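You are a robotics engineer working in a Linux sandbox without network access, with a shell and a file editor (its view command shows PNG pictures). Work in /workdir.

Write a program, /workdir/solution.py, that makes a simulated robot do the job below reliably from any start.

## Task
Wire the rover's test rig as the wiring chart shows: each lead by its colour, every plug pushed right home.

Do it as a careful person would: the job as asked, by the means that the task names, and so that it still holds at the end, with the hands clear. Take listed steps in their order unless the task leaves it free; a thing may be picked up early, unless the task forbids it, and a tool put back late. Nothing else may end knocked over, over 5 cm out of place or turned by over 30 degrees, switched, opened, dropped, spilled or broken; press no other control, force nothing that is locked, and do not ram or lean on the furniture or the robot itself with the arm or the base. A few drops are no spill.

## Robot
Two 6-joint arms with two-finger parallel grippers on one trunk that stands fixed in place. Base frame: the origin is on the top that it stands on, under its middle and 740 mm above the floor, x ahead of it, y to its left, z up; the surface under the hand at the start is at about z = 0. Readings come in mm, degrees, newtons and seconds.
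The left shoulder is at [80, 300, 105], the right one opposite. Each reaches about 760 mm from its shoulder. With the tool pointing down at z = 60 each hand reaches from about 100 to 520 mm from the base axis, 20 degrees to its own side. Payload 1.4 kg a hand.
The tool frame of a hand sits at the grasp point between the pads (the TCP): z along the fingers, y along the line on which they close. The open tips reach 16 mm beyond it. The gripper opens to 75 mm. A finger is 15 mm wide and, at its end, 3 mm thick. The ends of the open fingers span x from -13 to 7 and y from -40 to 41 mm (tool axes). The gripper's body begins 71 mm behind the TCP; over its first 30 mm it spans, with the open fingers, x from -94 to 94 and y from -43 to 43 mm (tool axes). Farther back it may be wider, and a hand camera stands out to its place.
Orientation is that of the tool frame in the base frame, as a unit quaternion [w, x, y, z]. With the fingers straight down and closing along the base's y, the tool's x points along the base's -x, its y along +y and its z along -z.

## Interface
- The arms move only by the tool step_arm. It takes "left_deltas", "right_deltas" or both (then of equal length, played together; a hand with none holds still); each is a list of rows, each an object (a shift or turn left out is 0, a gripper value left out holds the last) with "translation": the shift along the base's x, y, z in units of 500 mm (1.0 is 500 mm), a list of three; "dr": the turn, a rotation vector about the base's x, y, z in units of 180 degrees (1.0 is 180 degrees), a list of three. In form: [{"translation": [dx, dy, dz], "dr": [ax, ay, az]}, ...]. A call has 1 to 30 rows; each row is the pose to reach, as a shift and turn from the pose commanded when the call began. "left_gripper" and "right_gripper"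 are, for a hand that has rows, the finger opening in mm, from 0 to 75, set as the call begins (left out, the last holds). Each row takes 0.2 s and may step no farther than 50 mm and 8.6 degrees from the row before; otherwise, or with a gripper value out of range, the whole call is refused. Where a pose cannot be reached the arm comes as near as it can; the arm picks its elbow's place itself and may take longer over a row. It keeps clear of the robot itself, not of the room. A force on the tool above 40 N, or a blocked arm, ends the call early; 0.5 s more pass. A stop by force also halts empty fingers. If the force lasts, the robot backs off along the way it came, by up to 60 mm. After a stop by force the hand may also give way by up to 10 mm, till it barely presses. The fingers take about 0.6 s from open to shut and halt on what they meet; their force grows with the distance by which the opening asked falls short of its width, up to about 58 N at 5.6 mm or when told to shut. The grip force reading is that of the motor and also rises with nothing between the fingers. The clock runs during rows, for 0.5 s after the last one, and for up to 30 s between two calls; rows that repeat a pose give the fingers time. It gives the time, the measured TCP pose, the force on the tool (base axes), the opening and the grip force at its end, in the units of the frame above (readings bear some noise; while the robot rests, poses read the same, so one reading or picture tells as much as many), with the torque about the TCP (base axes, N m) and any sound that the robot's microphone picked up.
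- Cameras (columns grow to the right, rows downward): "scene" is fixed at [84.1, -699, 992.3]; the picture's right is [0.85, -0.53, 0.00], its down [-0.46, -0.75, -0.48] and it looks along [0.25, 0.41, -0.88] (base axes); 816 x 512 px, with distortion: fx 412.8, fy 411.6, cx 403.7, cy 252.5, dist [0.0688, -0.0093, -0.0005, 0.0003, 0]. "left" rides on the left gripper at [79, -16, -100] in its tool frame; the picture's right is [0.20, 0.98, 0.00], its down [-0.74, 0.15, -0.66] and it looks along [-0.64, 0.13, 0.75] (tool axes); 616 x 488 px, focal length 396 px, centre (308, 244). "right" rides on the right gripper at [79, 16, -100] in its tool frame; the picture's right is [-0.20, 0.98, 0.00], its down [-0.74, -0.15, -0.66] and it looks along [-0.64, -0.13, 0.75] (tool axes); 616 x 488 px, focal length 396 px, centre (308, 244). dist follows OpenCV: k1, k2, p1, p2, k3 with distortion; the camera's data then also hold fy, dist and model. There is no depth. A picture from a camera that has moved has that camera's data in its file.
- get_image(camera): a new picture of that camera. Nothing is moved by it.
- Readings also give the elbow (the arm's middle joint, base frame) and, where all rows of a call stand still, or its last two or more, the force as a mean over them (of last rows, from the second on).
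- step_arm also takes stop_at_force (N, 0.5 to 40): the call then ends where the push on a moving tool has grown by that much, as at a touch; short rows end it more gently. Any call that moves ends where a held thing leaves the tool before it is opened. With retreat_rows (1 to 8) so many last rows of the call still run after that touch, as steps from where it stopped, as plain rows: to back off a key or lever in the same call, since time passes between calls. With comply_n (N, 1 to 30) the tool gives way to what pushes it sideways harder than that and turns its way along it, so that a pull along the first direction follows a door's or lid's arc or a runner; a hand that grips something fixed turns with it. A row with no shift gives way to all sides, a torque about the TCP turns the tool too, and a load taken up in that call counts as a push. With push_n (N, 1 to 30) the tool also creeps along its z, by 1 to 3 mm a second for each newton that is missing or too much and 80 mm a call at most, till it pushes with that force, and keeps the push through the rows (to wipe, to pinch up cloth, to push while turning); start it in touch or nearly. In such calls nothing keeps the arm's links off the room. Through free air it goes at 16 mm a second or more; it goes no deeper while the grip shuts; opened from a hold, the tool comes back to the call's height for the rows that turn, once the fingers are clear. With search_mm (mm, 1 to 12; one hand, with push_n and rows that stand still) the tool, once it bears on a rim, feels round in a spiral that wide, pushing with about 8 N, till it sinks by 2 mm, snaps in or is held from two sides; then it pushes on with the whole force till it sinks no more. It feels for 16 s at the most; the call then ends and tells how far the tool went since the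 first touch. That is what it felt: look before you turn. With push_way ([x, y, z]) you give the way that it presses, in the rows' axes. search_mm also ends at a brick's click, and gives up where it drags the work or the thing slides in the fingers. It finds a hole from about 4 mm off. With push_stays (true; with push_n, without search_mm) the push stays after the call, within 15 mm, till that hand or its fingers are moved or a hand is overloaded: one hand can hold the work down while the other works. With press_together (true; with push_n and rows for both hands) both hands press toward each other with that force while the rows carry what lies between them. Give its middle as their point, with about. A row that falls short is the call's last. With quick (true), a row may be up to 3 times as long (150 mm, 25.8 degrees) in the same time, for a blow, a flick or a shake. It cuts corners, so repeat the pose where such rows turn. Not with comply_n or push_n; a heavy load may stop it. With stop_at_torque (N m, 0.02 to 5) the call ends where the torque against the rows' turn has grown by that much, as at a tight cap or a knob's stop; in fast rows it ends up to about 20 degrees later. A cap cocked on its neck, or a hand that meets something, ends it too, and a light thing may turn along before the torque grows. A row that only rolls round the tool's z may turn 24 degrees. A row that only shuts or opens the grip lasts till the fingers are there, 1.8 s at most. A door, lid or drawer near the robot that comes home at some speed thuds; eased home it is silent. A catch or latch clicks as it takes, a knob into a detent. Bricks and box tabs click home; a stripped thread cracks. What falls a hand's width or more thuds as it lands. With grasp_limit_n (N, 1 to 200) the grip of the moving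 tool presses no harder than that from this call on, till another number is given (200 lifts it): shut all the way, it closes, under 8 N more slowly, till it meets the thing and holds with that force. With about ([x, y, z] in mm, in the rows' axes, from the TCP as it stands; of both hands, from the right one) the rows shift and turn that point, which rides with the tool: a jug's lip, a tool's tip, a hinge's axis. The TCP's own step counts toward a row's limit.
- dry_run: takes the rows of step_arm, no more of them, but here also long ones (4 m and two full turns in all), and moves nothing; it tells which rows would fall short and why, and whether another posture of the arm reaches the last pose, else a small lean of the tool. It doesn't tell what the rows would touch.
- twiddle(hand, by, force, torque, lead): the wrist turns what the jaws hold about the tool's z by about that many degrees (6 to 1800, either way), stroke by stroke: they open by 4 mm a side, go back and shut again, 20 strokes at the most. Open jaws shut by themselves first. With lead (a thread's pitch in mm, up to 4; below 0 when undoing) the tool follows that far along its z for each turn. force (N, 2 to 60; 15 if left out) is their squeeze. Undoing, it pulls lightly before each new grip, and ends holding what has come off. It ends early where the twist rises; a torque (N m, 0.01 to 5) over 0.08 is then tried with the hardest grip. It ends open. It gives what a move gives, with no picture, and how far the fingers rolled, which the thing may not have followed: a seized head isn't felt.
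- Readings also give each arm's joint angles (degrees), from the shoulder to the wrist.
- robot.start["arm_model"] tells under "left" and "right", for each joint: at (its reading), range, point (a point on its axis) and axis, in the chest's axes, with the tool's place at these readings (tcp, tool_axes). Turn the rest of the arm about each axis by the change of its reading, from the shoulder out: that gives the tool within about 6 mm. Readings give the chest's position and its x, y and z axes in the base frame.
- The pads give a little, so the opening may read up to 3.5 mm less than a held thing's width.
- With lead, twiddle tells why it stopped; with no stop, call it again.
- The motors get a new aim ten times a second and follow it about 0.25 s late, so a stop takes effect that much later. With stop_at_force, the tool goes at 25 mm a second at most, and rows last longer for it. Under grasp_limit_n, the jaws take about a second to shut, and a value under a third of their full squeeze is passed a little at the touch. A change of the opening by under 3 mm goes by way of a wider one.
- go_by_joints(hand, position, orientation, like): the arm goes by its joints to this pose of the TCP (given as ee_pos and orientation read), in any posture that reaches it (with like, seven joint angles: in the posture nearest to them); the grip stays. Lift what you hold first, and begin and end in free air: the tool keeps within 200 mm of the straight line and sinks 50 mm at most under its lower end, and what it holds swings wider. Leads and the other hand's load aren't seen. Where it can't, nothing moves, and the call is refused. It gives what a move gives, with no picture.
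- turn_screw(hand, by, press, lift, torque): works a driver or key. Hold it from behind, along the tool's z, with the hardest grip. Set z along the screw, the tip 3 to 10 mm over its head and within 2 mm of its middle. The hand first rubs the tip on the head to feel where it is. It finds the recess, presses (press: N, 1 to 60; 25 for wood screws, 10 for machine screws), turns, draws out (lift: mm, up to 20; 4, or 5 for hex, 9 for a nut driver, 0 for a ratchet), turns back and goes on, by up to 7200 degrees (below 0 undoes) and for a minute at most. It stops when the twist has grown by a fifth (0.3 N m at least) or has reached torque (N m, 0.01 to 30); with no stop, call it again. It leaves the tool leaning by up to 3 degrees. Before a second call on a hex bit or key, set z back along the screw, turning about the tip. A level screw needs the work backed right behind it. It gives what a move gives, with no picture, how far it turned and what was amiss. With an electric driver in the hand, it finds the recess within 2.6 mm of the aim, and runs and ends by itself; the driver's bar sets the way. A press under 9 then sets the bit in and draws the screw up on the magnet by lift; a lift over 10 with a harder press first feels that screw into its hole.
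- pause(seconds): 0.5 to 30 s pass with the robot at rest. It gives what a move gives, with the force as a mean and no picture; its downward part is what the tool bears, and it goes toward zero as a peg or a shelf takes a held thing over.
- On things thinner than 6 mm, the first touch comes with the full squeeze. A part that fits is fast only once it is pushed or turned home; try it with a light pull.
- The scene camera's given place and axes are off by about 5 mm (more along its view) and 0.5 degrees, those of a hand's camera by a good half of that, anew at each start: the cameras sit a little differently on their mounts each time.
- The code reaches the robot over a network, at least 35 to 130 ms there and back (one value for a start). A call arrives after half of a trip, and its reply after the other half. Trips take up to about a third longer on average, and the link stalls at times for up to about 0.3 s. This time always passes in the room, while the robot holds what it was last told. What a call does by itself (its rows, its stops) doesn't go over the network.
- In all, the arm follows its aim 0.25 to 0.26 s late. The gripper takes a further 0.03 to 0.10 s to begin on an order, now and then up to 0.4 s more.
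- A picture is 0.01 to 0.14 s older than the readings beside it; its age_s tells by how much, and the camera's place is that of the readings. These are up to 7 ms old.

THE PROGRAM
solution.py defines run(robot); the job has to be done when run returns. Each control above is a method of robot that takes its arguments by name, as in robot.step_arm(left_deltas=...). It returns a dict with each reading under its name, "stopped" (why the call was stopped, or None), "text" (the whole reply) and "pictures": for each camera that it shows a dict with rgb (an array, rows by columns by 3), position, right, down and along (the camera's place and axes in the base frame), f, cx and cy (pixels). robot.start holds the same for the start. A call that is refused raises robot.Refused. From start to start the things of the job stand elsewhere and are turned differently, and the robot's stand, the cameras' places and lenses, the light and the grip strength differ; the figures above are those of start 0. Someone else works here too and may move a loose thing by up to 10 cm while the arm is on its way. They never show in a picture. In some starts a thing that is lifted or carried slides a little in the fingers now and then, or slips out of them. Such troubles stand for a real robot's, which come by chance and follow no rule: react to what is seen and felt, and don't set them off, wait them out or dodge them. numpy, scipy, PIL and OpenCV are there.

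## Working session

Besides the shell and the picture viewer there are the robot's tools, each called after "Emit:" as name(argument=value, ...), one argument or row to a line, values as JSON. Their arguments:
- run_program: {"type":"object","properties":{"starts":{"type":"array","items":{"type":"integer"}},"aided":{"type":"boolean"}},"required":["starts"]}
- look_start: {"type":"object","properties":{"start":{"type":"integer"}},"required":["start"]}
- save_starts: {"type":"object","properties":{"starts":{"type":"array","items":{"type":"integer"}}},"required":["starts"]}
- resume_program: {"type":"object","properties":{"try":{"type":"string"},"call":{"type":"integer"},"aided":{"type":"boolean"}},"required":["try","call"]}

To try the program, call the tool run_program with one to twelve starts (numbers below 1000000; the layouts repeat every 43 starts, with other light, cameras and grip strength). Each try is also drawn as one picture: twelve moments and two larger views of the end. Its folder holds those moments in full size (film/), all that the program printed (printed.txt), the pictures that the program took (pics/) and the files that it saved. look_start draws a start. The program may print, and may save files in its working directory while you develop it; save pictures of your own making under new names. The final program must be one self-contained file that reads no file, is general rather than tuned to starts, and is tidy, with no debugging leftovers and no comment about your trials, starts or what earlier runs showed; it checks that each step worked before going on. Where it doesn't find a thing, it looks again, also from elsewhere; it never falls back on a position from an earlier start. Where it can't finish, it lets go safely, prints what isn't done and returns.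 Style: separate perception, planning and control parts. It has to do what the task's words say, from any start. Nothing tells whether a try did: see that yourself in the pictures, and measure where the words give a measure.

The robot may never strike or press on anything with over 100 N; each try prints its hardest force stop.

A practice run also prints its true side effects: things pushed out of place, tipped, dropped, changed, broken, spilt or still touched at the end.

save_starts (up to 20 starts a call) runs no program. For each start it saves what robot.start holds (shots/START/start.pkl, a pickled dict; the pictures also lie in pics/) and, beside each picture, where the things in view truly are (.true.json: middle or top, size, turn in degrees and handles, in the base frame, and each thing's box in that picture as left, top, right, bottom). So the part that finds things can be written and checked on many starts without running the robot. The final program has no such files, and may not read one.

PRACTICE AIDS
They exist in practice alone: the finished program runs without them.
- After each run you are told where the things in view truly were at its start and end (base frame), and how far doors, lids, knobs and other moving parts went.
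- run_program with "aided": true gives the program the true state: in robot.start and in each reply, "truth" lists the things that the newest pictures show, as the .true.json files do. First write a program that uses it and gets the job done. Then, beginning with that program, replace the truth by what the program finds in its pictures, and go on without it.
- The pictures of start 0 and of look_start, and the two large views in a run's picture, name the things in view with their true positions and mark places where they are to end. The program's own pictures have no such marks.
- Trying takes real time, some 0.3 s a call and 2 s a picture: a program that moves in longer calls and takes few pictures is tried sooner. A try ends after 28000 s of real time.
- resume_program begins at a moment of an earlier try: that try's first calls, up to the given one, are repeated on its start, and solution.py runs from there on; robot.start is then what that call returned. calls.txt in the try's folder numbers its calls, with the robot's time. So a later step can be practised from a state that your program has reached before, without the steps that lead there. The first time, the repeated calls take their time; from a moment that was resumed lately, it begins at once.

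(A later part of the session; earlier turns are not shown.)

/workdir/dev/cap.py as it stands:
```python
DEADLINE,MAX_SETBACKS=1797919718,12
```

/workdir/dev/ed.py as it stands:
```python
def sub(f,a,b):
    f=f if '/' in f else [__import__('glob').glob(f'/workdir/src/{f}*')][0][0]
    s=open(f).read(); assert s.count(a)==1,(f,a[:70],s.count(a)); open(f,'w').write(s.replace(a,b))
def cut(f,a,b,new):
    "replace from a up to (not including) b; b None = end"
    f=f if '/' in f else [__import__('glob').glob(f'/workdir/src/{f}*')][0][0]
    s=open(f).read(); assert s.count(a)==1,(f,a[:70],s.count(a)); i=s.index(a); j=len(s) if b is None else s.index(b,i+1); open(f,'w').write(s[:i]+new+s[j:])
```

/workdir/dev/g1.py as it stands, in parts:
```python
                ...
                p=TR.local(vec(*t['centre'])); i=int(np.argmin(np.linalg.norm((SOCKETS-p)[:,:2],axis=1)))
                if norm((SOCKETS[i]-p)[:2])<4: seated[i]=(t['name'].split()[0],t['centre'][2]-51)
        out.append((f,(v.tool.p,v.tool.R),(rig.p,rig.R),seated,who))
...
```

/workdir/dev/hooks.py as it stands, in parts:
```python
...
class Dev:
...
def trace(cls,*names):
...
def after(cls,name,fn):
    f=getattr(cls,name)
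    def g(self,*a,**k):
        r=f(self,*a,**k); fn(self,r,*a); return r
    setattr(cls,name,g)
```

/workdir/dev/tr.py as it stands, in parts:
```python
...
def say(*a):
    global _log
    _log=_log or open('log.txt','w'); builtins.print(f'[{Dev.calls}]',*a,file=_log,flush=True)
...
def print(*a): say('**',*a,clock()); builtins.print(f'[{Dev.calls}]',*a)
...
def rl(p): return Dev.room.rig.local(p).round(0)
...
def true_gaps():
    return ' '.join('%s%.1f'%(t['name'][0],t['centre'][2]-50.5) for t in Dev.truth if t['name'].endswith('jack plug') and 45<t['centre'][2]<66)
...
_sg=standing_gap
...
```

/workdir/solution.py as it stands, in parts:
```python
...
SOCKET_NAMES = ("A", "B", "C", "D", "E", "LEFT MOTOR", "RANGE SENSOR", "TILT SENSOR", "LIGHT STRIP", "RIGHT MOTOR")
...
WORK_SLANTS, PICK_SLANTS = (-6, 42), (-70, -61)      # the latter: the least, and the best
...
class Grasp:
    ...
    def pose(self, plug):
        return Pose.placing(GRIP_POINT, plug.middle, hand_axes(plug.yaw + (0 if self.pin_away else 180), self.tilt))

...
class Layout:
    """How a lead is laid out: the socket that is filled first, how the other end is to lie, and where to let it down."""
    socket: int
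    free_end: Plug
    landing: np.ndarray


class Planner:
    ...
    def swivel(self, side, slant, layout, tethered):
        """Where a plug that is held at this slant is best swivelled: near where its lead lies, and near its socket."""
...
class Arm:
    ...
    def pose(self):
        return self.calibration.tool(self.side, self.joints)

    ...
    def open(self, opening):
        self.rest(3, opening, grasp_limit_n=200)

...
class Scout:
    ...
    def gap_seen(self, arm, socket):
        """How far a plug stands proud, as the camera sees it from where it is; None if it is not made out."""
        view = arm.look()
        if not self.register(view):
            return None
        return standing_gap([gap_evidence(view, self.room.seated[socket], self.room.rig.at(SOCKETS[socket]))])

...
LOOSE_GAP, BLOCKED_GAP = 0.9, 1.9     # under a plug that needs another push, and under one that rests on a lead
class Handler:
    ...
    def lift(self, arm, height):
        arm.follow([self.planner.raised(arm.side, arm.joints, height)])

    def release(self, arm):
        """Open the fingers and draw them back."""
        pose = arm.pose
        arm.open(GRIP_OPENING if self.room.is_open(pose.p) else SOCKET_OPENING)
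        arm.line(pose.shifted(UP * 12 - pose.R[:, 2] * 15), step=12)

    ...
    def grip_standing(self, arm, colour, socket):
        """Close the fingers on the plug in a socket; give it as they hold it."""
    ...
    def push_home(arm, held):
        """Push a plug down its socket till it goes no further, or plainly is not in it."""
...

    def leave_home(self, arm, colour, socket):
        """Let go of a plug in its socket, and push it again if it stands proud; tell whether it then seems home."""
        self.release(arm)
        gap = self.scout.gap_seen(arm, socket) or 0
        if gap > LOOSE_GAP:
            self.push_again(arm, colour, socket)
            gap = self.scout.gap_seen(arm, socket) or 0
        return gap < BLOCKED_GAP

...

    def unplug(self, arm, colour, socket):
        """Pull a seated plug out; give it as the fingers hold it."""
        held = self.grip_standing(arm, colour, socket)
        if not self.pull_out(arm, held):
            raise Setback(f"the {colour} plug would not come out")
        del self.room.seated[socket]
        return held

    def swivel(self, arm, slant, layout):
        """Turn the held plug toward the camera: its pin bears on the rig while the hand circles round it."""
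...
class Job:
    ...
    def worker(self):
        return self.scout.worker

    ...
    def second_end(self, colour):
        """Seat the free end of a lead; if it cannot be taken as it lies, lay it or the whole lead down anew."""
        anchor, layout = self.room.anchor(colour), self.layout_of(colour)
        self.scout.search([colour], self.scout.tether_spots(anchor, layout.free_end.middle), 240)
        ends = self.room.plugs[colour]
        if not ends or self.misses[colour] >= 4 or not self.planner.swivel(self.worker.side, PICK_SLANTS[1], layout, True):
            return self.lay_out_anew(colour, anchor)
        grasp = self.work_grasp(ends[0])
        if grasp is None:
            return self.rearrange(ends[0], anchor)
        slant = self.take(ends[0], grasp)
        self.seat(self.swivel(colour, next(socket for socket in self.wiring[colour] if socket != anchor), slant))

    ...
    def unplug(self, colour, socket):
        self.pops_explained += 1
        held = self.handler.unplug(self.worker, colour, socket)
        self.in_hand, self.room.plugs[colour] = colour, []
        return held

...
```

```bash
cd /workdir && cat src/60* src/70*
```

```text
# ======================================================================================
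# Control: the arms
# ======================================================================================

class Setback(Exception):
    """A step that did not work out; the job looks again and tries anew."""


class Snag(Setback):
    """The held lead has caught on the hand, and would drag the rig along."""


class GiveUp(Exception):
    """Something without which the job cannot go on."""


class Link:
    """The robot, with its latest readings and the sounds heard so far."""

    def __init__(self, robot):
        self.robot = robot
        self.reply = robot.start
        self.sounds = []

    def call(self, control, **arguments):
        try:
            reply = getattr(self.robot, control)(**arguments)
        except self.robot.Refused as refusal:
            raise Setback(f"a call was refused: {refusal}") from refusal
        self.sounds += [line for line in reply.get("text", "").splitlines() if "heard" in line]
        if control != "get_image":
            self.reply = reply
        return reply

    def count(self, sound):
        return sum(line.count(sound) for line in self.sounds)


class Arm:
    """Moves one arm through true poses, leading each joint by the lag that its friction causes."""

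    LAG = vec(0.4, 0.9, 0.95, 1.0, 0.9, 0.75)
    ROW_SHIFT, ROW_TURN, ROWS = 40, 7.5, 30

    def __init__(self, link, side, calibration):
        self.link, self.side, self.calibration = link, side, calibration
        start = link.robot.start
        self.given_mount = tool_reading(start, side).inverse() @ camera_reading(start["pictures"][side])
        self.mount = self.given_mount
        self.command = self.joints
        self.yield_here()

    @property
    def joints(self):
        return inverse(self.side, tool_reading(self.link.reply, self.side))

    @property
    def pose(self):
        return self.calibration.tool(self.side, self.joints)

    @property
    def opening(self):
        return self.link.reply[self.side + "_gripper_width"]

    @property
    def squeeze(self):
        return self.link.reply[self.side + "_finger_force"]

    def joints_for(self, pose):
        q = self.calibration.joints(self.side, pose)
        if q is None:
            raise Setback("a pose is out of reach")
        return q

    def look(self):
        picture = self.link.call("get_image", camera=self.side)["pictures"][self.side]
        joints = inverse(self.side, camera_reading(picture) @ self.given_mount.inverse())
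        view = View(picture, self.side, joints, self.mount, self.opening)
        view.tool = self.calibration.tool(self.side, joints)
        return view

    def yield_here(self):
        """Make the pose that the arm is in the commanded one."""
        reply, here = self.link.reply, self.joints
        with suppress(Setback):
            self.link.call("go_by_joints", hand=self.side, position=list(reply[self.side + "_ee_pos"]),
                           orientation=list(reply[self.side + "_orientation"]))
            self.command = here

    def play(self, commands, opening=None, **options):
        """Send joint commands, a row for each at the least."""
        rows = []
        commands = [np.clip(command, JOINT_MIN + 1, JOINT_MAX - 1) for command in commands]
        for start, end in zip([self.command] + commands, commands):
            rows += self._rows_between(start, end)
        for first in range(0, len(rows), self.ROWS):
            batch = rows[first:first + self.ROWS]
            arguments = {self.side + "_deltas": self._deltas(batch), **options}
            if opening is not None:
                arguments[self.side + "_gripper"] = opening
            reply = self.link.call("step_arm", **arguments)
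            self.command = self.joints if reply["stopped"] else batch[-1]
            if reply["stopped"] or "out of reach" in reply["text"]:
                self.yield_here()
                raise Setback(f"the {self.side} arm was stopped: {reply['stopped'] or 'out of reach'}")

    def rest(self, rows=2, opening=None, **options):
        self.play([self.command] * rows, opening, **options)

    def follow(self, targets, load=0., **options):
        """Go through joint readings, with a `load` added to the commands."""
        q = self.joints
        lead = np.clip(self.command - q, -self.LAG, self.LAG)
        commands = []
        for target in targets:
            moved = np.abs(target - q) > 0.08
            lead = np.where(moved, self.LAG * np.sign(target - q), lead)
            q = np.where(moved, target, q)
            commands.append(target + lead + load)
        self.play(commands + commands[-1:] * 2, **options)

    def line(self, goal, about=ORIGIN, step=25, **options):
        """Go straight, by `step` a row."""
        start = self.pose
        count = 1 + int(max(norm(goal.at(about) - start.at(about)) / step, norm(turn_of(goal.R @ start.R.T)) / 6))
        self.follow([self.joints_for(start.towards(goal, (i + 1) / count, about)) for i in range(count)], **options)

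    def settle(self, goal, about=ORIGIN, within=1.2):
        """Take out what the last move fell short by."""
        target = self.joints_for(goal)
        for _ in range(3):
            if norm(self.pose.at(about) - goal.at(about)) < within:
                return
            miss = target - self.joints
            taut = (self.command - self.joints) * np.sign(miss) > 0.5 * self.LAG
            command = np.where(taut, self.command + miss, target + 0.8 * self.LAG * np.sign(miss))
            self.play([np.where(np.abs(miss) < 0.1, self.command, command)] * 2)

    def loading(self, point, force):
        """The command beyond the joints' readings that presses a point of the tool on with this force."""
        torque = np.degrees(jacobian(self.side, self.joints, point)).T @ force / 1000
        return np.degrees(torque / STIFFNESS)

    def press(self, point, way, axes):
        """Push a point of the tool along a way, harder and harder, till the caller has had enough.

        After each step, this yields its force and how far the point went in it.
        """
        start, gone = self.pose.at(point), 0.
        for force in (3, 7, 11, 15, 19):
            goal = Pose.placing(point, start + way * (gone + 2.5), axes)
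            self.follow([self.joints_for(goal)], load=self.loading(point, way * force))
            before, gone = gone, (self.pose.at(point) - start) @ way
            yield force, gone - before

    def relax(self):
        self.play([self.joints] * 2)

    def open(self, opening):
        self.rest(3, opening, grasp_limit_n=200)

    def grip_firmly(self):
        self.rest(4, 0, grasp_limit_n=200)

    def grip_gently(self):
        """Close slowly on something that stands fast, and only then grip it firmly."""
        self.rest(8, 0, grasp_limit_n=6)
        self.grip_firmly()

    def grip_lightly(self):
        """Ease a firm grip, so that a plug can swivel between the pads."""
        for _ in range(4):
            self.rest(3, grasp_limit_n=1)
            if self.squeeze < 7.5:
                return
            self.grip_firmly()
        raise Setback("the grip would not ease")

    @property
    def holds_plug(self):
        return 9 < self.opening < 12.8

    def _rows_between(self, start, end):
        count = 1
        while True:
            joints = [start + (end - start) * i / count for i in range(count + 1)]
            poses = [forward(self.side, q) for q in joints]
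            worst = max(max(norm(b.p - a.p) / self.ROW_SHIFT, norm(turn_of(b.R @ a.R.T)) / self.ROW_TURN)
                        for a, b in zip(poses, poses[1:]))
            if worst <= 1:
                return joints[1:]
            count = int(count * worst) + 1

    def _deltas(self, rows):
        start = forward(self.side, self.command)
        return [{"translation": list((pose.p - start.p) / 500), "dr": list(turn_of(pose.R @ start.R.T) / 180)}
                for pose in (forward(self.side, q) for q in rows)]


# ======================================================================================
# Control: looking about
# ======================================================================================

class Scout:
    """Moves the hand cameras about, and keeps the room and the calibration up to date with what they see."""

    def __init__(self, arms, room, planner):
        self.arms, self.room, self.planner = arms, room, planner
        self.calibration = room.calibration
        self.marks = RigMarks()
        self.worker = None

    def travel(self, arm, pose, opening=None):
        """Take an empty hand to a pose, with the other arm out of its way."""
        for other in self.arms.values():
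            if other is not arm:
                self.park(other)
        arm.follow(self.planner.route(arm.side, arm.joints, arm.joints_for(pose)), opening=opening)

    def visit(self, arm, pose):
        """Take a wide open hand to a pose for a picture; tell whether it got there."""
        try:
            self.travel(arm, pose, 75)
        except Setback:
            return False
        return True

    def park(self, arm):
        goal = self.planner.aloft(np.zeros(6))
        if np.abs(arm.joints - goal).max() > 4:
            arm.follow(self.planner.route(arm.side, arm.joints, goal))

    def look(self, arm):
        view = arm.look()
        self.register(view)
        return view

    def register(self, view):
        """Correct a view's pose by the rig's marks in it, also if the rig has been moved; tell whether it worked."""
        expected = (view.sample(view.clear, self.room.rig.at(MARKS[None])) > 0.9).sum()
        for reach, least in ((8, 3), (35, 5), (130, 6), (8, 1)):
            if expected >= (3 if reach < 20 else 10) and self._take_marks(view, reach, least):
                return reach < 20 or self._take_marks(view, 8, 3)
        return False

    def _take_marks(self, view, reach, least):
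        marks, pixels = self.marks.find(view, self.room.rig, reach)
        taken = len(marks) >= least and (self.calibration.update(view, marks, pixels) or (
            len(marks) >= 6 and self.calibration.update(view, marks, pixels, rig_moved=True)))
        view.tool = self.calibration.tool(view.side, view.joints)
        return taken

    def measure_cameras(self):
        """Find each camera's place on its hand, from a picture that shows the fingertips against the table."""
        for arm in self.arms.values():
            arm.open(75)
            mount = measure_mount(arm.look())
            for turn, reach in ((0, 170), (-35, 170), (35, 170), (60, 200), (20, 260)):
                if mount is not None:
                    break
                facing = MIRROR[arm.side] * turn
                self.visit(arm, Pose(FOOT[arm.side] + level(facing) * reach + UP * 135, hand_axes(facing, 0)))
                mount = measure_mount(arm.look())
            arm.mount = mount or arm.mount

    def find_rig(self):
        """Look over the table between the arms till the sockets show."""
        for (turn, reach, tilt), side in product(((25, 215, 8), (5, 260, 10), (50, 250, 10), (25, 150, 0),
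                                                  (30, 320, 15), (-20, 230, 8)), reversed(SIDES)):
            arm, facing = self.arms[side], MIRROR[side] * turn
            self.calibration.guess_rig(Pose(FOOT[side] + level(facing) * (reach + 15), rot_z(-90)))
            self.visit(arm, Pose(FOOT[side] + level(facing) * reach + UP * (140 + tilt), hand_axes(facing, tilt)))
            view = arm.look()
            if self._take_marks(view, 150, 7) and self._take_marks(view, 8, 6):
                self.marks.learn(view, self.room.rig)
                self.worker = min(self.arms.values(), key=lambda a: norm(FOOT[a.side] - self.room.rig.p))
                return
        raise GiveUp("the rig was not found")

    def rig_views(self, stations, tilt=0):
        """The worker's registered pictures of the rig; a station is a spot on it, a distance and a turn."""
        worker = self.worker
        for u, v, distance, turn in stations:
            rig = self.room.rig
            pose = self.planner.viewpoint(worker.side, worker.mount, rig.at(vec(u, v, TOP + 5)), distance,
                                          heading(rig.R[:, 1]) + turn, tilt)
            if pose is not None and self.visit(worker, pose):
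                view = worker.look()
                if self.register(view):
                    yield view

    def calibrate(self):
        for view in self.rig_views(((0, 20, 220, 0), (-75, 45, 175, 25), (75, 45, 175, -25), (0, 30, 170, -50),
                                    (0, 30, 170, 50))):
            self.marks.learn(view, self.room.rig)

    def find_rig_again(self):
        next(self.rig_views(((0, 30, 250, 0), (-40, 30, 290, 30), (40, 30, 290, -30), (0, 30, 340, 0)), 10), None)

    def seated_gaps(self):
        """How far each seated plug stands proud of its socket; None for one that is not made out."""
        evidence = {socket: [] for socket in self.room.seated}
        for view in self.rig_views(((-70, 30, 200, 15), (-30, 50, 200, -25), (0, 20, 200, 0), (30, 50, 200, 25),
                                    (70, 30, 200, -15)), 20):
            for socket, colour in self.room.seated.items():
                evidence[socket].append(gap_evidence(view, colour, self.room.rig.at(SOCKETS[socket])))
        return {socket: standing_gap(seen) for socket, seen in evidence.items()}

    def gap_seen(self, arm, socket):
        """How far a plug stands proud, as the camera sees it from where it is; None if it is not made out."""
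        view = arm.look()
        if not self.register(view):
            return None
        return standing_gap([gap_evidence(view, self.room.seated[socket], self.room.rig.at(SOCKETS[socket]))])

    def calibrate_helper(self):
        helper = next(arm for arm in self.arms.values() if arm is not self.worker)
        for u, distance in ((50, 220), (20, 290)):
            spot = self.room.rig.at(vec(u * MIRROR[helper.side], 35, TOP + 5))
            pose = self.planner.viewpoint(helper.side, helper.mount, spot, distance)
            if pose is not None and self.visit(helper, pose):
                self.look(helper)

    def read_chart(self):
        """Look at the chart from one place after another till the colour of each of its dots has been seen twice."""
        arm, votes = self.worker, np.zeros((len(CHART_DOTS), len(COLOURS)))
        for distance, turn in product((380, 440, 320), (0, -15, 15, -30, 30)):
            chart = self.room.chart or self.room.likely_chart
            pose = self.planner.viewpoint(arm.side, arm.mount, chart.at(vec(0, -45, 150)), distance,
                                          heading(chart.R[:, 1]) + turn, 50)
            if pose is None or not self.visit(arm, pose):
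                continue
            view = self.look(arm)
            chart = find_chart(view, self.room.likely_chart)
            seen = dot_votes(view, chart)
            if seen is not None:
                self.room.chart, votes = chart, votes + seen
            if wiring_of(votes, 2):
                break
        wiring = wiring_of(votes, 1)
        if wiring is None:
            raise GiveUp("the chart could not be read")
        return wiring

    def sight_plugs(self, view, colour):
        """Note the loose plugs of a colour that a picture shows, and forget those that it should show and does not."""
        tethered = self.room.anchor(colour) is not None
        found = [plug for plug in find_plugs(view, colour, self.room.is_open, tethered)
                 if self.room.in_sight(view.camera.p, plug.middle) and self.room.trouble(plug) < 3]
        kept = [plug for plug in self.room.plugs[colour]
                if all(norm(plug.middle - new.middle) > 45 for new in found)
                and not (shows(view, plug) and norm(plug.middle - view.camera.p) < 300)]
        self.room.plugs[colour] = sorted(found + kept, key=lambda plug: -plug.score)[:1 if tethered else 2]
        return found

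    def search(self, colours, spots, distance=290):
        """Look at one spot after another till each colour is found; a lead is followed from one end to the other."""
        seen = np.full((1, 3), np.inf)
        while True:
            known = [self.room.plugs[colour] for colour in colours]
            far_ends = [ends[0].point(GRIP_SPOT + LEAD_LENGTH) for ends in known
                        if len(ends) == 1 and self.room.anchor(ends[0].colour) is None]
            spot = next((spot for spot in far_ends + ([] if all(known) else spots) if spot[0] > 20
                         and self.room.is_open(spot) and np.linalg.norm((seen - spot)[:, :2], axis=1).min() > 25), None)
            if spot is None:
                return
            seen = np.vstack([seen, spot])
            view = self.view_of(spot, distance)
            if view is not None:
                seen = np.vstack([seen, self._covered(view)])
                for colour in colours:
                    self.sight_plugs(view, colour)

    def view_of(self, spot, distance):
        """A picture of a spot by the handier arm; None if neither gets one."""
        for arm in sorted(self.arms.values(), key=lambda a: norm(FOOT[a.side] - spot) - 120 * (a is self.worker)):
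            pose = self.planner.viewpoint(arm.side, arm.mount, spot, distance)
            if pose is not None and self.visit(arm, pose):
                return self.look(arm)
        return None

    @staticmethod
    def _covered(view):
        """Spots on the table that a picture shows well, with room round them."""
        spots = grid(np.arange(0, ROOM_BACK, 30), np.arange(-900, 901, 30), BODY_RADIUS).reshape(-1, 3)
        around = spots[:, None] + np.array([level(yaw) * 62 for yaw in range(0, 360, 45)])
        near = np.linalg.norm(spots - view.camera.p, axis=1) < 410
        return spots[near & (view.sample(view.clear, around).min(axis=1) > 0.5)]

    def tether_spots(self, socket, likely):
        """Spots where the free end of a seated lead may lie, the likeliest first."""
        anchor = self.room.rig.at(SOCKETS[socket] * vec(1, 1, 0))
        spots = [anchor + level(yaw) * TETHER + UP * 15 for yaw in range(0, 360, 15)]
        return sorted(spots, key=lambda spot: norm(spot - likely))[:11]

    def table_spots(self):
        """Spots all over the table, those beside the rig first."""
        middle = self.room.rig.p[1]
        rounds = (((330, 460), (400,)), ((330, 460), (540, 260)), ((230, 560), (400, 260, 540)),
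                  ((330, 460, 560, 230), (130, 660)), ((0, 120), (150, 260, 400, 540)))
        return [vec(x, middle + wing * aside, BODY_RADIUS)
                for asides, xs in rounds for wing in (-1, 1) for aside in asides for x in xs]
```

```bash
cd /workdir && cat dev/tr.py dev/hooks.py dv.sh mk.sh dev/p1.py
```

```text
import builtins
_log=None
def say(*a):
    global _log
    _log=_log or open('log.txt','w'); builtins.print(f'[{Dev.calls}]',*a,file=_log,flush=True)
T0=_time.time()
def clock(): return 't%.0f w%.0f c%.0f'%(Dev.job.link.reply['time'],_time.time()-T0,_time.process_time())
def print(*a): say('**',*a,clock()); builtins.print(f'[{Dev.calls}]',*a)
def hs(h): return 'slant %.1f s %.1f x %.1f y %.1f sc %.2f'%(slant_of(h),grip_spot(h),h.middle[0]+(10.5-h.middle[2])*h.axis[0]/h.axis[2],h.middle[1],h.score)
def rl(p): return Dev.room.rig.local(p).round(0)
_short=short
def short(x):
    if isinstance(x,Layout): return f'L({SOCKET_NAMES[x.socket]} end {rl(x.free_end.middle)[:2]})'
    if isinstance(x,Plug): return f'{x.colour}{x.middle.round(0)} rig{rl(x.middle)[:2]} y{x.yaw:.0f} d{x.dip:.0f} s{x.score:.2f}'
    return _short(x) if not isinstance(x,(tuple,list)) else '['+' '.join(short(y) for y in x[:6])+']'
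def true_gaps():
    return ' '.join('%s%.1f'%(t['name'][0],t['centre'][2]-50.5) for t in Dev.truth if t['name'].endswith('jack plug') and 45<t['centre'][2]<66)
_sw=Handler.swivel
def _swivel(self,arm,slant,layout):
    f=Planner.swivel
    def g(s,*a):
        r=f(s,*a); say('  swivel',short(r)); return r
    Planner.swivel=g
    try: _sw(self,arm,slant,layout)
    finally: Planner.swivel=f
Handler.swivel=_swivel
_press=Arm.press
def press(self,point,way,axes):
    for force,step in _press(self,point,way,axes):
        say('      press',way[2],force,'step %.1f depth %.1f'%(step,TOP-self.pose.at(point)[2]),'w',self.opening,'F',self.link.reply[self.side+'_contact_force'],'turn',turn_of(self.pose.R@axes.T)); yield force,step
Arm.press=press
after(Insertion,'_aim',lambda s,r,tip,goal,w: setattr(s,'note','aim %s h %.1f lean %.1f'%((s._landing(r,tip,goal[2])-goal)[:2],s._read(tip)[2]-goal[2],s.lean)))
after(Insertion,'_lower',lambda s,r,tip,floor: say('    ',s.note,'lower',r,'%.1f'%(s._read(tip)[2]-floor)) if r else setattr(s,'note',s.note+' lag %.1f'%(s.arm.command-s.arm.joints)[1]))
after(Insertion,'_measure_miss',lambda s,r: say('    ',s.note,'miss',r if r is None else s.scout.room.rig.R.T@r,hs(s.held),len(s.views),'lean %.1f'%s.lean))
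after(Insertion,'_push',lambda s,r: say('    PUSH',r,s.colour,SOCKET_NAMES[s.socket],hs(s.held),clock()))
after(Insertion,'_approach',lambda s,r: say('    approach',hs(s.held),'turn %.0f'%wrap(heading(-r[:,0])-heading(s.scout.room.rig.R[:,1]))))
_il=Insertion.look
def il(s):
    first=s.held is None; r=_il(s)
    if first: say('   sits',s.plug_sits_well(),hs(s.held))
    return r
Insertion.look=il
_sg=standing_gap
def standing_gap(view,colour,hole):
    r=_sg(view,colour,hole)
    if not Dev.audit: say('    gap',colour,r,'true',true_gaps())
    return r
Dev.audit=False
_gaps=Scout.seated_gaps
def gaps(s):
    Dev.audit=True; r=_gaps(s); Dev.audit=False; say('AUDIT',r,'true',true_gaps(),clock()); return r
Scout.seated_gaps=gaps
after(Arm,'grip_firmly',lambda s,r: None if s.holds_plug else say('   grip',s.opening,s.squeeze,'at',s.pose.at(GRIP_POINT)))
after(Scout,'register',lambda s,r,v: None if r or (v.sample(v.clear,s.room.rig.at(MARKS[None]))>.9).sum()<5 else say('   (not registered)'))
after(Scout,'read_chart',lambda s,r: say('chart',s.room.chart.p,'%.0f'%heading(s.room.chart.R[:,0]),r))
after(Scout,'calibrate',lambda s,r: say('rig',s.room.rig.p,'%.0f'%heading(s.room.rig.R[:,0]),s.worker.side,clock()))
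after(Scout,'find_rig_again',lambda s,r: say('rig',s.room.rig.p,'%.0f'%heading(s.room.rig.R[:,0])))
after(Scout,'search',lambda s,r,cols,*a: [say('search',short(s.room.plugs[c])) for c in cols])
trace(Handler,'pick','lay_down','lay_out','unplug','put_down','push_again')
_init=Job.__init__
def _job(self,robot):
    Dev.job=self; _init(self,Spy(robot)); Dev.room=self.room
Job.__init__=_job
def capped(f):
    def g(self,*a):
        if _time.time()>DEADLINE or Dev.setbacks>=MAX_SETBACKS: raise GiveUp('dev cap')
        return f(self,*a)
    return g
Dev.setbacks=0
after(Job,'recover',lambda s,r,*a: setattr(Dev,'setbacks',Dev.setbacks+1))
Job.first_end=capped(Job.first_end); Job.second_end=capped(Job.second_end)

# ---------------------------------------------------------------- development hooks
import pickle, os, time as _time
np.set_printoptions(precision=1,suppress=True,linewidth=220)
class Dev:
    n=0; rigs=[]; views=[]; truth=[]; link=None; calls=0
def say(*a): print(f'[{Dev.calls}]',*a)
class Spy:
    def __init__(s,r): s._r=r; s.start=r.start; s.Refused=r.Refused
    def __getattr__(s,k):
        f=getattr(s._r,k)
        def g(**a):
            Dev.calls+=1; r=f(**a)
            if k=='get_image': Dev.truth=r.get('truth') or []; Dev.rigs=Dev.rigs or [t for t in Dev.truth if t['name']=='test rig']
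            for l in r.get('text','').splitlines():
                if k!='dry_run' and ('heard' in l or 'reach' in l): say('   !',l[:200])
            if r.get('stopped'): say('   ! stopped',r['stopped'])
            return r
        return g
_look=Arm.look
def look(self):
    v=_look(self); import traceback
    d=dict(rgb=cv2.imencode('.png',v.rgb.astype('u1'))[1],f=v.f,centre=v.centre,side=v.side,joints=v.joints,mount=(v.mount.p,v.mount.R),opening=v.opening,
           tool=(v.tool.p,v.tool.R),state=self.calibration.state.copy(),truth=Dev.truth,who=[f.name for f in traceback.extract_stack()[-5:-1]],call=Dev.calls)
    os.makedirs('views',exist_ok=True); pickle.dump(d,open(f'views/{Dev.calls:04d}.pkl','wb')); return v
Arm.look=look
def true_plugs(col,cal=None):
    out=[]
    for t in Dev.truth:
        if t['name']==col+' jack plug':
            a,b=t['yaw']+90,t['tilt']; out.append((vec(*t['centre']),vec(sin(b)*cos(a),sin(b)*sin(a),cos(b))))
    return out
def trace(cls,*names):
    for n in names:
        def wrap_(f,n=n):
            def g(self,*a,**k):
                say('>',n,*[short(x) for x in a]); t=_time.process_time()
                try: r=f(self,*a,**k)
                except Setback as e: say('  SETBACK in',n,e); raise
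                if r is not None: say('  <',n,short(r),'%.0fs'%(_time.process_time()-t))
                return r
            return g
        setattr(cls,n,wrap_(getattr(cls,n)))
def short(x):
    if isinstance(x,Plug): return f'{x.colour}{x.middle} y{x.yaw:.0f} d{x.dip:.0f} s{x.score:.2f}'
    if isinstance(x,Arm): return x.side
    if isinstance(x,Grasp): return f'G({x.side} t{x.tilt} {"away" if x.pin_away else "toward"})'
    if isinstance(x,Swivel): return f'S({Dev.room.rig.local(x.corner)} y{x.yaw:.0f} a{x.slant:.0f} t{x.last_tilt})'
    if isinstance(x,Pose): return f'P({x.p})'
    if isinstance(x,View): return 'view'
    if isinstance(x,(tuple,list)): return '['+' '.join(short(y) for y in x[:6])+']'
    if isinstance(x,float): return '%.2f'%x
    return str(x)[:60]
def true_rig():
    r=Dev.rig_truth; return Pose(vec(*r['centre'][:2],0)+rot_z(r['yaw'])@[0,-60,0],rot_z(r['yaw']))
def held_true(arm,col,fresh=True):
    "true centre (s=11) and pin direction of the held plug, in my world frame"
    if fresh: arm.link.robot.get_image(camera=arm.side); Dev.calls-=0
    P=arm.pose; W=Dev.room.rig@true_rig().inverse()
    for t in Dev.truth:
        if t['name']==col+' jack plug' and norm(W.at(vec(*t['centre']))-P.p)<45:
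            f=level(heading(np.cross(P.R[:,1],UP))); return W.at(vec(*t['centre'])),t['tilt'],f
def held_truth(arm,col,msg=''):
    r=held_true(arm,col); P=arm.pose
    if r is None: return say('   truth',msg,'not seen; w',arm.opening)
    tilt=angle_of(P.R[:,2]@r[2],-P.R[2,2]); say('   truth',msg,'centre in tool',P.local(r[0]),'slant %.0f (or %.0f)'%(tilt-r[1],tilt+r[1]),'w',arm.opening,arm.squeeze)
def set_world(room,robot):
    T=[t for t in (robot.start.get('truth') or [])+Dev.rigs if t['name']=='test rig']; Dev.room=room
    if T: Dev.rig_truth=T[0]; say('rig error',room.rig.p-true_rig().p,'%.1f'%wrap(heading(room.rig.R[:,0])-T[0]['yaw']))
def after(cls,name,fn):
    f=getattr(cls,name)
    def g(self,*a,**k):
        r=f(self,*a,**k); fn(self,r,*a); return r
    setattr(cls,name,g)
#!/bin/bash
# dv.sh minutes setbacks : development build that stops after so many minutes from now
cd /workdir; echo "DEADLINE,MAX_SETBACKS=$(( $(date +%s) + $1*60 )),$2" > dev/cap.py; ./mk.sh dev/cap.py dev/tr.py
#!/bin/bash
# mk.sh dev files... : development build; no arguments: the clean program
cd /workdir; if [ $# -gt 0 ]; then cat src/*.py dev/hooks.py "$@" > solution.py; else cat src/*.py > solution.py; fi; python3 -m py_compile solution.py
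exec(open('/workdir/dev/lib.py').read())
WIRING=dict(green=(3,6),white=(2,8),yellow=(0,7),red=(1,5),blue=(4,9))
for s in map(int,sys.argv[1:]):
    T=[t for c in('scene','left','right') for t in json.load(open(f'shots/{s}/pics/000_{c}.true.json'))['things']]; N={t['name']:t for t in T}
    if 'test rig' not in N: continue
    cal=Calibration(); r=N['test rig']; cal.guess_rig(Pose(vec(*r['centre'][:2],0)+rot_z(r['yaw'])@[0,-60,0],rot_z(r['yaw']))); room=Room(cal); P=Planner(room); W='right' if r['centre'][1]<0 else 'left'
    room.chart=room.likely_chart; out=[]; mount=loadview('runs/038_start12/views/0085.pkl').mount
    for c,ss in WIRING.items():
        t=time.time(); L=P.layout(W,c,ss); t=time.time()-t
        if L is None: out.append(c+' None'); room.seated.update({k:c for k in ss}); continue
        ups=[P.upright(W,mount,Plug(c,GRIP_POINT,rot_y(a)@UP),L.socket) is not None for a in (0,15,30)]
        room.seated[L.socket]=c; g=P.grasp(W,L.free_end,True); sw=g and P.swivel(W,g.slant(L.free_end),L.free_end.middle,L.socket); o=[k for k in ss if k!=L.socket][0]
        ups+=[P.upright(W,mount,Plug(c,GRIP_POINT,rot_y(a)@UP),o) is not None for a in (0,15,30)]; room.seated[o]=c
        I=lambda p:','.join('%d'%x for x in cal.rig.local(p)[:2].round())
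        out.append(f"{c[0]}{L.socket} ({I(L.free_end.middle)}) t{g and g.tilt} sw{sw and (I(sw.corner),round(wrap(sw.yaw-r['yaw'])),sw.last_tilt)} {'' if all(ups) else ''.join('01'[u] for u in ups)} {t:.0f}s".replace("'",''))
    print(s,' | '.join(out))
```

```bash
cd /workdir && cat src/32* | sed -n 1,60p; cat src/35* | sed -n 60,123p; cat dev/lib.py dev/ed.py dev/smoke.py; python3 dev/lint.py
```

```text
# ======================================================================================
# Perception: the rig
# ======================================================================================
# The rig's frame lies on the table under the hub's middle socket: x along the hub from A
# to E, y from the hub to the devices.

TOP = 39.5
PLATE_TOP = 15.5
PLATE_HALF, PLATE_FRONT, PLATE_BACK = 170, -41, 160
HUB_HALF, HUB_FRONT, HUB_BACK = 95, -28, 15
SOCKETS = np.array([[(i - 2) * pitch, row, TOP] for pitch, row in ((36, 0), (66, 82)) for i in range(5)])
SOCKET_NAMES = ("A", "B", "C", "D", "E", "LEFT MOTOR", "RANGE SENSOR", "TILT SENSOR", "LIGHT STRIP", "RIGHT MOTOR")
LABELS = np.array([s + vec(0, -17, 0) for s in SOCKETS[:5]]
                  + [s + vec(half, -17, 0) for s in SOCKETS[5:] for half in (-9, 9)])
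MARKS = np.vstack([SOCKETS, LABELS])
RING_RADIUS = 2.55
CELL = 0.5
LABEL_GRID = grid(np.arange(-9, 9.1, CELL), np.arange(-8, 8.1, CELL))


def ring_score(grey):
    """How much each cell of a top view looks like the middle of a socket's bright ring."""
    def mean(image, weights):
        return cv2.filter2D(image, -1, (weights / weights.sum()).astype(np.float32))
    cells = grid(*[np.arange(-7, 7.1, CELL)] * 2)
    radius, angle = np.linalg.norm(cells, axis=2), angle_of(cells[..., 1], cells[..., 0])
    light = np.log(grey + 12)
    contrasts = []
    for middle in range(0, 360, 45):
        sector = np.clip(1 - np.abs(wrap(angle - middle)) / 45, 0, 1)
        contrasts.append(mean(light, sector * np.exp(-((radius - RING_RADIUS) / 0.5) ** 2))
                         - mean(light, sector * np.exp(-((radius - 4.6) / 0.7) ** 2)))
    around = 1. * ((radius > 4.3) & (radius < 6.5))
    clutter = np.sqrt(np.maximum(mean(light ** 2, around) - mean(light, around) ** 2, 0))
    return np.sort(contrasts, axis=0)[:4].mean(axis=0) - 2 * clutter


def ring_middle(view, rig, spot):
    """A ring's middle in the rig's frame, refined from a spot near it."""
    cells = grid(*[np.arange(-30, 31) * 0.2] * 2)
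    radius = np.linalg.norm(cells, axis=2)[8:-8, 8:-8]
    ring = np.exp(-((radius - RING_RADIUS) / 0.55) ** 2) - 0.5 * np.exp(-((radius - 3.8) / 0.55) ** 2)
    light = np.log(view.sample(view.grey, rig.at(spot + cells)) + 12)
    match = cv2.matchTemplate(light, (ring - ring.mean()).astype(np.float32), cv2.TM_CCORR)
    return spot + np.r_[(fine_peak(match, *cv2.minMaxLoc(match)[3]) - 8) * 0.2, 0]


def consensus(candidates, tolerance):
    """The largest set of (mark, spot) candidates that one shift, turn and slight scaling explains."""
    if len(candidates) < 3:
        return []
    index = np.array([mark for mark, _ in candidates])
    model = MARKS[index, 0] + 1j * MARKS[index, 1]
    seen = np.array([complex(*spot[:2]) for _, spot in candidates])
    a, b = np.nonzero(np.triu(np.abs(model[:, None] - model) > 30))
    factor = (seen[b] - seen[a]) / (model[b] - model[a])
    sound = (np.abs(np.abs(factor) - 1) < 0.15) & (np.abs(np.angle(factor, deg=True)) < 50)
    if not sound.any():
        return []
    miss = np.abs(seen[a[sound], None] + factor[sound, None] * (model - model[a[sound], None]) - seen)


def fit_held(views, colour, pivot, doubt, slants=range(-24, 57, 4)):
    """A plug that sits alike in all these pictures, its axis within about `doubt` of the pivot.

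    Its score is the share of its edges that are seen.
    """
    sight = unit((pivot - views[0].mount.p) * vec(1, 0, 1))

    def placed(x):
        slant, along, aside, skew, away = np.atleast_2d(x).T[:, :, None]
        axes = sin(slant) * vec(1, 0, 0) + cos(slant) * UP + sin(skew) * vec(0, 1, 0)
        return pivot + along * axes + aside * vec(0, 1, 0) + away * doubt * sight, axes

    aways = (-1.5, 0, 1.5) if doubt > 1 else (0,)
    tries = np.array(list(product(slants, np.arange(-14, 14, 0.7), (-0.8, 0, 0.8), [0], aways)))
    scores = [np.minimum(edge_strength(views, *edge_pixels(views[0], *placed(some)), 1.5), 40).mean(axis=1)
              for some in np.split(tries, len(slants))]
    x = tries[np.argmax(scores)]
    for reach in (3, 2, 1.5, 1.5):
        (pixels,), (normals,) = edge_pixels(views[0], *placed(x))
        offsets = np.linspace(-reach, reach, 31)
        profiles = edge_strength(views, pixels + offsets[:, None, None] * normals, normals, 0.7)
        best = offsets[profiles.argmax(axis=0)]
        weights = ramp(profiles.max(axis=0), 4, 20) * (np.abs(best) < reach)

        def misfit(x):
            misses = ((edge_pixels(views[0], *placed(x))[0][0] - pixels) * normals).sum(axis=1) - best
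            return np.r_[weights * misses / 0.6, x[2:]]
        x = least_squares(misfit, x, loss="soft_l1").x
    (middle,), (axis,) = placed(x)
    return Plug(colour, middle, unit(axis), float((weights * (np.abs(best) < 1.2)).mean()))


def gap_evidence(view, colour, hole):
    """How well a picture shows a plug that stands proud of its socket by each of the GAPS.

    Edges count twice where they are of the plug's own colour, and no other lead lies before them.
    """
    places = np.array(list(product((-0.5, 0, 0.5), GAPS)))
    middles = hole + np.outer(places[:, 0], view.tool.R[:, 1]) + np.outer(places[:, 1] + GRIP_SPOT, UP)
    pixels, normals = edge_pixels(view, view.tool.local(middles), np.tile(-view.tool.R[2], (len(places), 1)))

    def at(image, outward=0.):
        return read(image, pixels + outward * normals)

    others = np.max([colour_map(view, other) for other in COLOURS if other not in (colour, "white")], axis=0)
    own = at(1 - others if colour == "white" else colour_map(view, colour), -2) * (1 - at(others, 2))
    blend = view.light @ np.float32(BLENDS[colour])
    outline = own * np.tanh(2 * np.maximum(at(blend, -1) - at(blend, 1), 0))
    crease = own * ramp(np.linalg.norm(at(view.light, -0.8) - at(view.light, 0.8), axis=-1), 0.05, 0.35)
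    plain = 0.7 * ramp(edge_strength([view], pixels, normals, 0.8), 5, 40)
    behind, _, angle, kind = EDGES.T
    front, rear = behind == FRONT_RIM, (behind > FRONT_RIM) & (kind == RIM)
    parts = ((outline + plain, front), (crease, rear & (np.abs(angle) < 90)), (outline, rear & (np.abs(angle) > 90)),
             (outline / 2 + plain, behind > FRONT_RIM))
    scores = sum((seen * at(view.clear))[:, edges].mean(axis=1) for seen, edges in parts)
    return scores.reshape(-1, len(GAPS)).max(axis=0)


def standing_gap(evidence):
    """How far a plug stands proud of its socket, by the evidence of some pictures; None if it is not made out."""
    shown = [scores for scores in evidence if scores.max() > 1.5]
    return float(GAPS[np.argmax(np.sum(shown, axis=0))]) if shown else None
import glob,pickle,sys,time,json; sys.path.insert(0,'/workdir'); from mont import mont
for f in sorted(glob.glob('/workdir/src/*.py')): exec(compile(open(f).read(),f,'exec'))
np.set_printoptions(precision=2,suppress=True,linewidth=200)
def bgr(v,g=1.): return np.ascontiguousarray(np.clip(v.rgb[:,:,::-1]*g,0,255).astype('u1'))
def draw(im,v,p,col=(0,255,0),txt=''):
    px=np.clip(v.project(p.point([-14,0,16,28,46])),-999,2000).astype(int); cv2.line(im,px[0],px[-1],col,1); cv2.circle(im,px[0],2,(0,0,255),-1); cv2.circle(im,px[1],2,(255,0,0),-1)
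    a=unit(np.cross(p.axis,p.middle-v.camera.p))
    for w in(-1,1): cv2.polylines(im,[(v.project(p.point([0,25,28,28,36,36,46])+np.outer([6,6,4.5,3.6,2.55,1.65,1.65],a)*w)*8).astype('i4')],False,col,1,cv2.LINE_AA,3)
    cv2.putText(im,txt,px[2]+[14,0],0,.45,col,1)
def loadview(f):
    d=pickle.load(open(f,'rb')); v=View(dict(rgb=cv2.imdecode(d['rgb'],1),f=d['f'],cx=d['centre'][0]+.5,cy=d['centre'][1]+.5),d['side'],d['joints'],Pose(*d['mount']),d['opening']); v.tool=Pose(*d['tool']); v.d=d; v.rig=Calibration._rig(d['state']); return v
def V(a):
    "run_start:call, or batch/start:call -> the last view at or before that call"
    r,c=a.split(':'); r=r.replace('/','_start'); fs=[f for f in sorted(glob.glob(f'/workdir/runs/0{r}/views/*.pkl')) if int(f[-8:-4])<=int(c)]; return loadview(fs[-1])
def sub(f,a,b):
    f=f if '/' in f else [__import__('glob').glob(f'/workdir/src/{f}*')][0][0]
    s=open(f).read(); assert s.count(a)==1,(f,a[:70],s.count(a)); open(f,'w').write(s.replace(a,b))
def cut(f,a,b,new):
    "replace from a up to (not including) b; b None = end"
    f=f if '/' in f else [__import__('glob').glob(f'/workdir/src/{f}*')][0][0]
    s=open(f).read(); assert s.count(a)==1,(f,a[:70],s.count(a)); i=s.index(a); j=len(s) if b is None else s.index(b,i+1); open(f,'w').write(s[:i]+new+s[j:])
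# smoke.py seed : runs solution.py against a fake robot with random outcomes, to catch exceptions
import sys,os,pickle,random,numpy as np,glob
os.makedirs('/tmp/smoke',exist_ok=True); src=open('/workdir/solution.py').read(); start=pickle.load(open('/workdir/shots/0/start.pkl','rb')); os.chdir('/tmp/smoke')
G={'__name__':'sol'}; import types; m=types.ModuleType('sol'); sys.modules['sol']=m; G=m.__dict__
head,_,tail=src.partition('# ---------------------------------------------------------------- development hooks')
exec(compile(head,'solution.py','exec'),G); globals().update({k:v for k,v in G.items() if not k.startswith('__')})
R=random.Random(int(sys.argv[1])); P=float(sys.argv[2]) if len(sys.argv)>2 else .1
class Fake:
    class Refused(Exception): pass
    def __init__(s):
        s.start=start; s.pose={k:tool_reading(start,k) for k in SIDES}; s.w=dict(left=75,right=75); s.f=0; s.t=0
        s.mount={k:s.pose[k].inverse()@camera_reading(start['pictures'][k]) for k in SIDES}
    def reply(s,text=''):
        d=dict(time=s.t,text=text,stopped='force' if R.random()<P/60 and s.t>9 else None)
        for k in SIDES:
            x,y,z,w=Rotation.from_matrix(s.pose[k].R).as_quat(); d.update({k+'_ee_pos':list(s.pose[k].p),k+'_orientation':[w,x,y,z],k+'_gripper_width':s.w[k],k+'_finger_force':s.f,k+'_contact_force':[0,0,0]})
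        return d
    def go_by_joints(s,**a): return s.reply()
    def step_arm(s,**a):
        for k in SIDES:
            if k+'_deltas' in a:
                r=a[k+'_deltas'][-1]; s.t+=.5+.2*len(a[k+'_deltas']); s.pose[k]=Pose(s.pose[k].p+np.array(r['translation'])*500,rot(np.array(r['dr'])*180)@s.pose[k].R)
                if k+'_gripper' in a: s.w[k]=a[k+'_gripper'] or (11 if R.random()>P/2 else 0)
        s.f=5 if a.get('grasp_limit_n')==1 else s.f
        return s.reply(R.choice(['heard: snap']*10+['']*10+['heard: pop']*(R.random()<.02)))
    def get_image(s,camera):
        c=s.pose[camera]@s.mount[camera]; return dict(text='',pictures={camera:dict(start['pictures'][camera],position=c.p,right=c.R[:,0],down=c.R[:,1],along=c.R[:,2])})
LEADS=dict(green=((201,-521),(507,-543)),red=((360,-459),(650,-558)),white=((306,152),(610,119)),yellow=((135,84),(429,170)),blue=((301,274),(606,262)))
def find_plugs(view,colour,is_open,tethered):
    job=JOB[0]; is_open(vec(300,0,6))
    if R.random()<P: return []
    if tethered:
        e=job.layouts[colour].free_end; return [Plug(colour,e.middle,level(e.yaw+(R.random()<P*2)*R.choice([-120,120])),.8)]
    if job.room.plugs[colour]: return job.room.plugs[colour]
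    a,b=[vec(*p,6) for p in LEADS[colour]]; return [Plug(colour,a,unit(a-b),.8),Plug(colour,b,unit(b-a),.8)]
JOB=[]; ji=Job.__init__
def init(s,r): JOB.append(s); ji(s,r)
Job.__init__=init
def take(s,view,reach,least):
    s.calibration.guess_rig(Pose(vec(260,-190,0),rot_z(-80))); return R.random()>P
Scout._take_marks=take; RigMarks.learn=lambda *a:None
G.update(find_plugs=find_plugs,measure_mount=lambda v:v.mount,find_chart=lambda v,g:g,dot_votes=lambda v,c:np.eye(5)[[3,0,4,1,2,0,1,3,4,2]],
  fit_plug=lambda v,p,t:p,fit_held=lambda v,c,p,d,s=0:Plug(c,vec(5,0,10),rot_y(15)@UP,.3 if R.random()<P/2 else .8),standing_gap=lambda *a:R.choice([None,2.]) if R.random()<P*2 else 0.)
low=Insertion._lower
def lower(s,tip,floor):
    low(s,tip,floor+6); return R.random()<.4
Insertion._lower=lower
if tail: exec(compile('\n'*head.count('\n')+tail,'solution.py','exec'),G); G['MAX_SETBACKS']=99; G['pickle']=types.SimpleNamespace(dump=lambda *a:0)
f=Fake(); G['run'](f); print('END',f.t)
undefined set()
unused []
attrs {'from_quat', 'as_rotvec', 'from_matrix', 'default_rng', 'Refused', 'as_matrix', 'multivariate_normal'}
long [1024, 2223] 2362
```

```bash
cd /workdir && sed -n '1024p;2223p' solution.py; cat > /tmp/e45.py <<'EOF'
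import sys; sys.path.insert(0,'/workdir/dev')
from ed import *
cut('72','    def leave_home(self','    def unplug(self','''    def leave(self, arm, socket):
        """Let go of a plug in its socket; give the gap that is seen under it."""
        self.release(arm)
        gap = self.scout.gap_seen(arm, socket) or 0
        self.lift(arm, arm.pose.p[2] + 45)
        return gap

    def push_again(self, arm, colour, socket):
        """Push a seated plug once more; give the gap that is then seen under it."""
        self.push_home(arm, self.grip_standing(arm, colour, socket))
        return self.leave(arm, socket)

    def leave_home(self, arm, colour, socket):
        """Leave a plug in its socket, pushing it again if it stands proud; tell whether it then seems home."""
        return self.leave(arm, socket) <= LOOSE_GAP or self.push_again(arm, colour, socket) < BLOCKED_GAP

''')
sub('52','"""How a lead is laid out: the socket that is filled first, how the other end is to lie, and where to let it down."""','"""How a lead is laid out: the socket that is filled first, how the other end is to lie, and where it lands."""')
sub('80','''        if not ends or self.misses[colour] >= 4 or not self.planner.swivel(self.worker.side, PICK_SLANTS[1], layout, True):
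''','''        can_swivel = self.planner.swivel(self.worker.side, PICK_SLANTS[1], layout, True) is not None
        if not ends or not can_swivel or self.misses[colour] >= 4:
''')
sub('/workdir/dev/tr.py','''_sg=standing_gap
def standing_gap(view,colour,hole):
    r=_sg(view,colour,hole)
    if not Dev.audit: say('    gap',colour,r,'true',true_gaps())
    return r
''','''after(Scout,'gap_seen',lambda s,r,arm,k: say('    gap',SOCKET_NAMES[k],s.room.seated[k],r,'true',true_gaps()))
''')
sub('/workdir/dev/tr.py',"'put_down','push_again')","'put_down','push_again'); trace(Job,'reseat','rearrange','lay_out_anew'); trace(Insertion,'sweep')")
sub('/workdir/dev/tr.py',"end {rl(x.free_end.middle)[:2]})'","end {rl(x.free_end.middle)[:2]} land {rl(x.landing)[:2]})'")
sub('/workdir/dev/tr.py',"t['centre'][2]-50.5","t['centre'][2]-51")
EOF
python3 /tmp/e45.py && ./mk.sh && python3 dev/lint.py; python3 - <<'EOF'
import pickle
r=pickle.load(open('/workdir/dev/rigs.pkl','rb')); print(type(r),len(r)); print(r if not isinstance(r,dict) else list(r.items())[:50])
EOF
```

```text
    """How a lead is laid out: the socket that is filled first, how the other end is to lie, and where to let it down."""
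        if not ends or self.misses[colour] >= 4 or not self.planner.swivel(self.worker.side, PICK_SLANTS[1], layout, True):
undefined set()
unused []
attrs {'as_matrix', 'from_quat', 'Refused', 'from_matrix', 'default_rng', 'multivariate_normal', 'as_rotvec'}
long [] 2366
<class 'dict'> 35
[(0, (np.float64(259.268885464041), np.float64(-190.5340892674294), -71.0)), (2, (np.float64(268.9115348192675), np.float64(-188.58110933998418), -100.0)), (3, (np.float64(256.7386995642917), np.float64(-112.61393209758614), -99.0)), (4, (np.float64(253.31114395597166), np.float64(-222.47470144906558), -78.0)), (5, (np.float64(300.3286862779036), np.float64(-242.27170779605922), -84.0)), (7, (np.float64(249.10236899314015), np.float64(-237.4485397225927), -79.0)), (8, (np.float64(242.31114395597166), np.float64(198.52529855093442), -78.0)), (9, (np.float64(274.6184427528455), np.float64(-166.47879140045987), -110.0)), (10, (np.float64(261.03655037885426), np.float64(-189.09396980215007), -88.0)), (11, (np.float64(244.9115348192675), np.float64(-191.41889066001582), -80.0)), (12, (np.float64(279.3286862779036), np.float64(-189.72829220394078), -96.0)), (13, (np.float64(278.78225642344023), np.float64(-206.51531373598007), -76.0)), (14, (np.float64(256.22831811449527), np.float64(-193.7706554351405), -95.0)), (16, (np.float64(266.31114395597166), np.float64(-192.52529855093445), -102.0)), (18, (np.float64(287.00913829061653), np.float64(-193.04714438623702), -89.0)), (19, (np.float64(257.62171464221785), np.float64(-157.4576977166358), -107.0)), (20, (np.float64(312.03655037885426), np.float64(-187.09396980215007), -88.0)), (21, (np.float64(204.32429824370087), np.float64(-151.53824134901996), -74.0)), (22, (np.float64(309.0822279147256), np.float64(-170.85984262542337), -93.0)), (23, (np.float64(306.00913829061653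), np.float64(-207.04714438623702), -89.0)), (24, (np.float64(280.22831811449527), np.float64(-201.2293445648595), -85.0)), (25, (np.float64(261.4472309015207), np.float64(-237.31216060430884), -83.0)), (27, (np.float64(304.5839158755058), np.float64(-179.35038605760394), -82.0)), (28, (np.float64(268.10236899314015), np.float64(227.4485397225927), -101.0)), (30, (np.float64(284.0822279147256), np.float64(-220.85984262542337), -93.0)), (31, (np.float64(265.03655037885426), np.float64(-176.90603019784993), -92.0)), (32, (np.float64(264.3286862779036), np.float64(-197.27170779605922), -84.0)), (33, (np.float64(254.03655037885426), np.float64(-202.09396980215007), -88.0)), (34, (np.float64(233.0), np.float64(-171.0), -90.0)), (35, (np.float64(283.0444504226559), np.float64(-167.47085729384875), -105.0)), (37, (np.float64(243.621532777801), np.float64(-203.35709570444197), -65.0)), (39, (np.float64(296.10236899314015), np.float64(-206.4485397225927), -79.0)), (40, (np.float64(276.22831811449527), np.float64(-226.2293445648595), -85.0)), (41, (np.float64(272.22831811449527), np.float64(-186.2293445648595), -85.0)), (42, (np.float64(258.9115348192675), np.float64(-249.41889066001582), -80.0))]
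```

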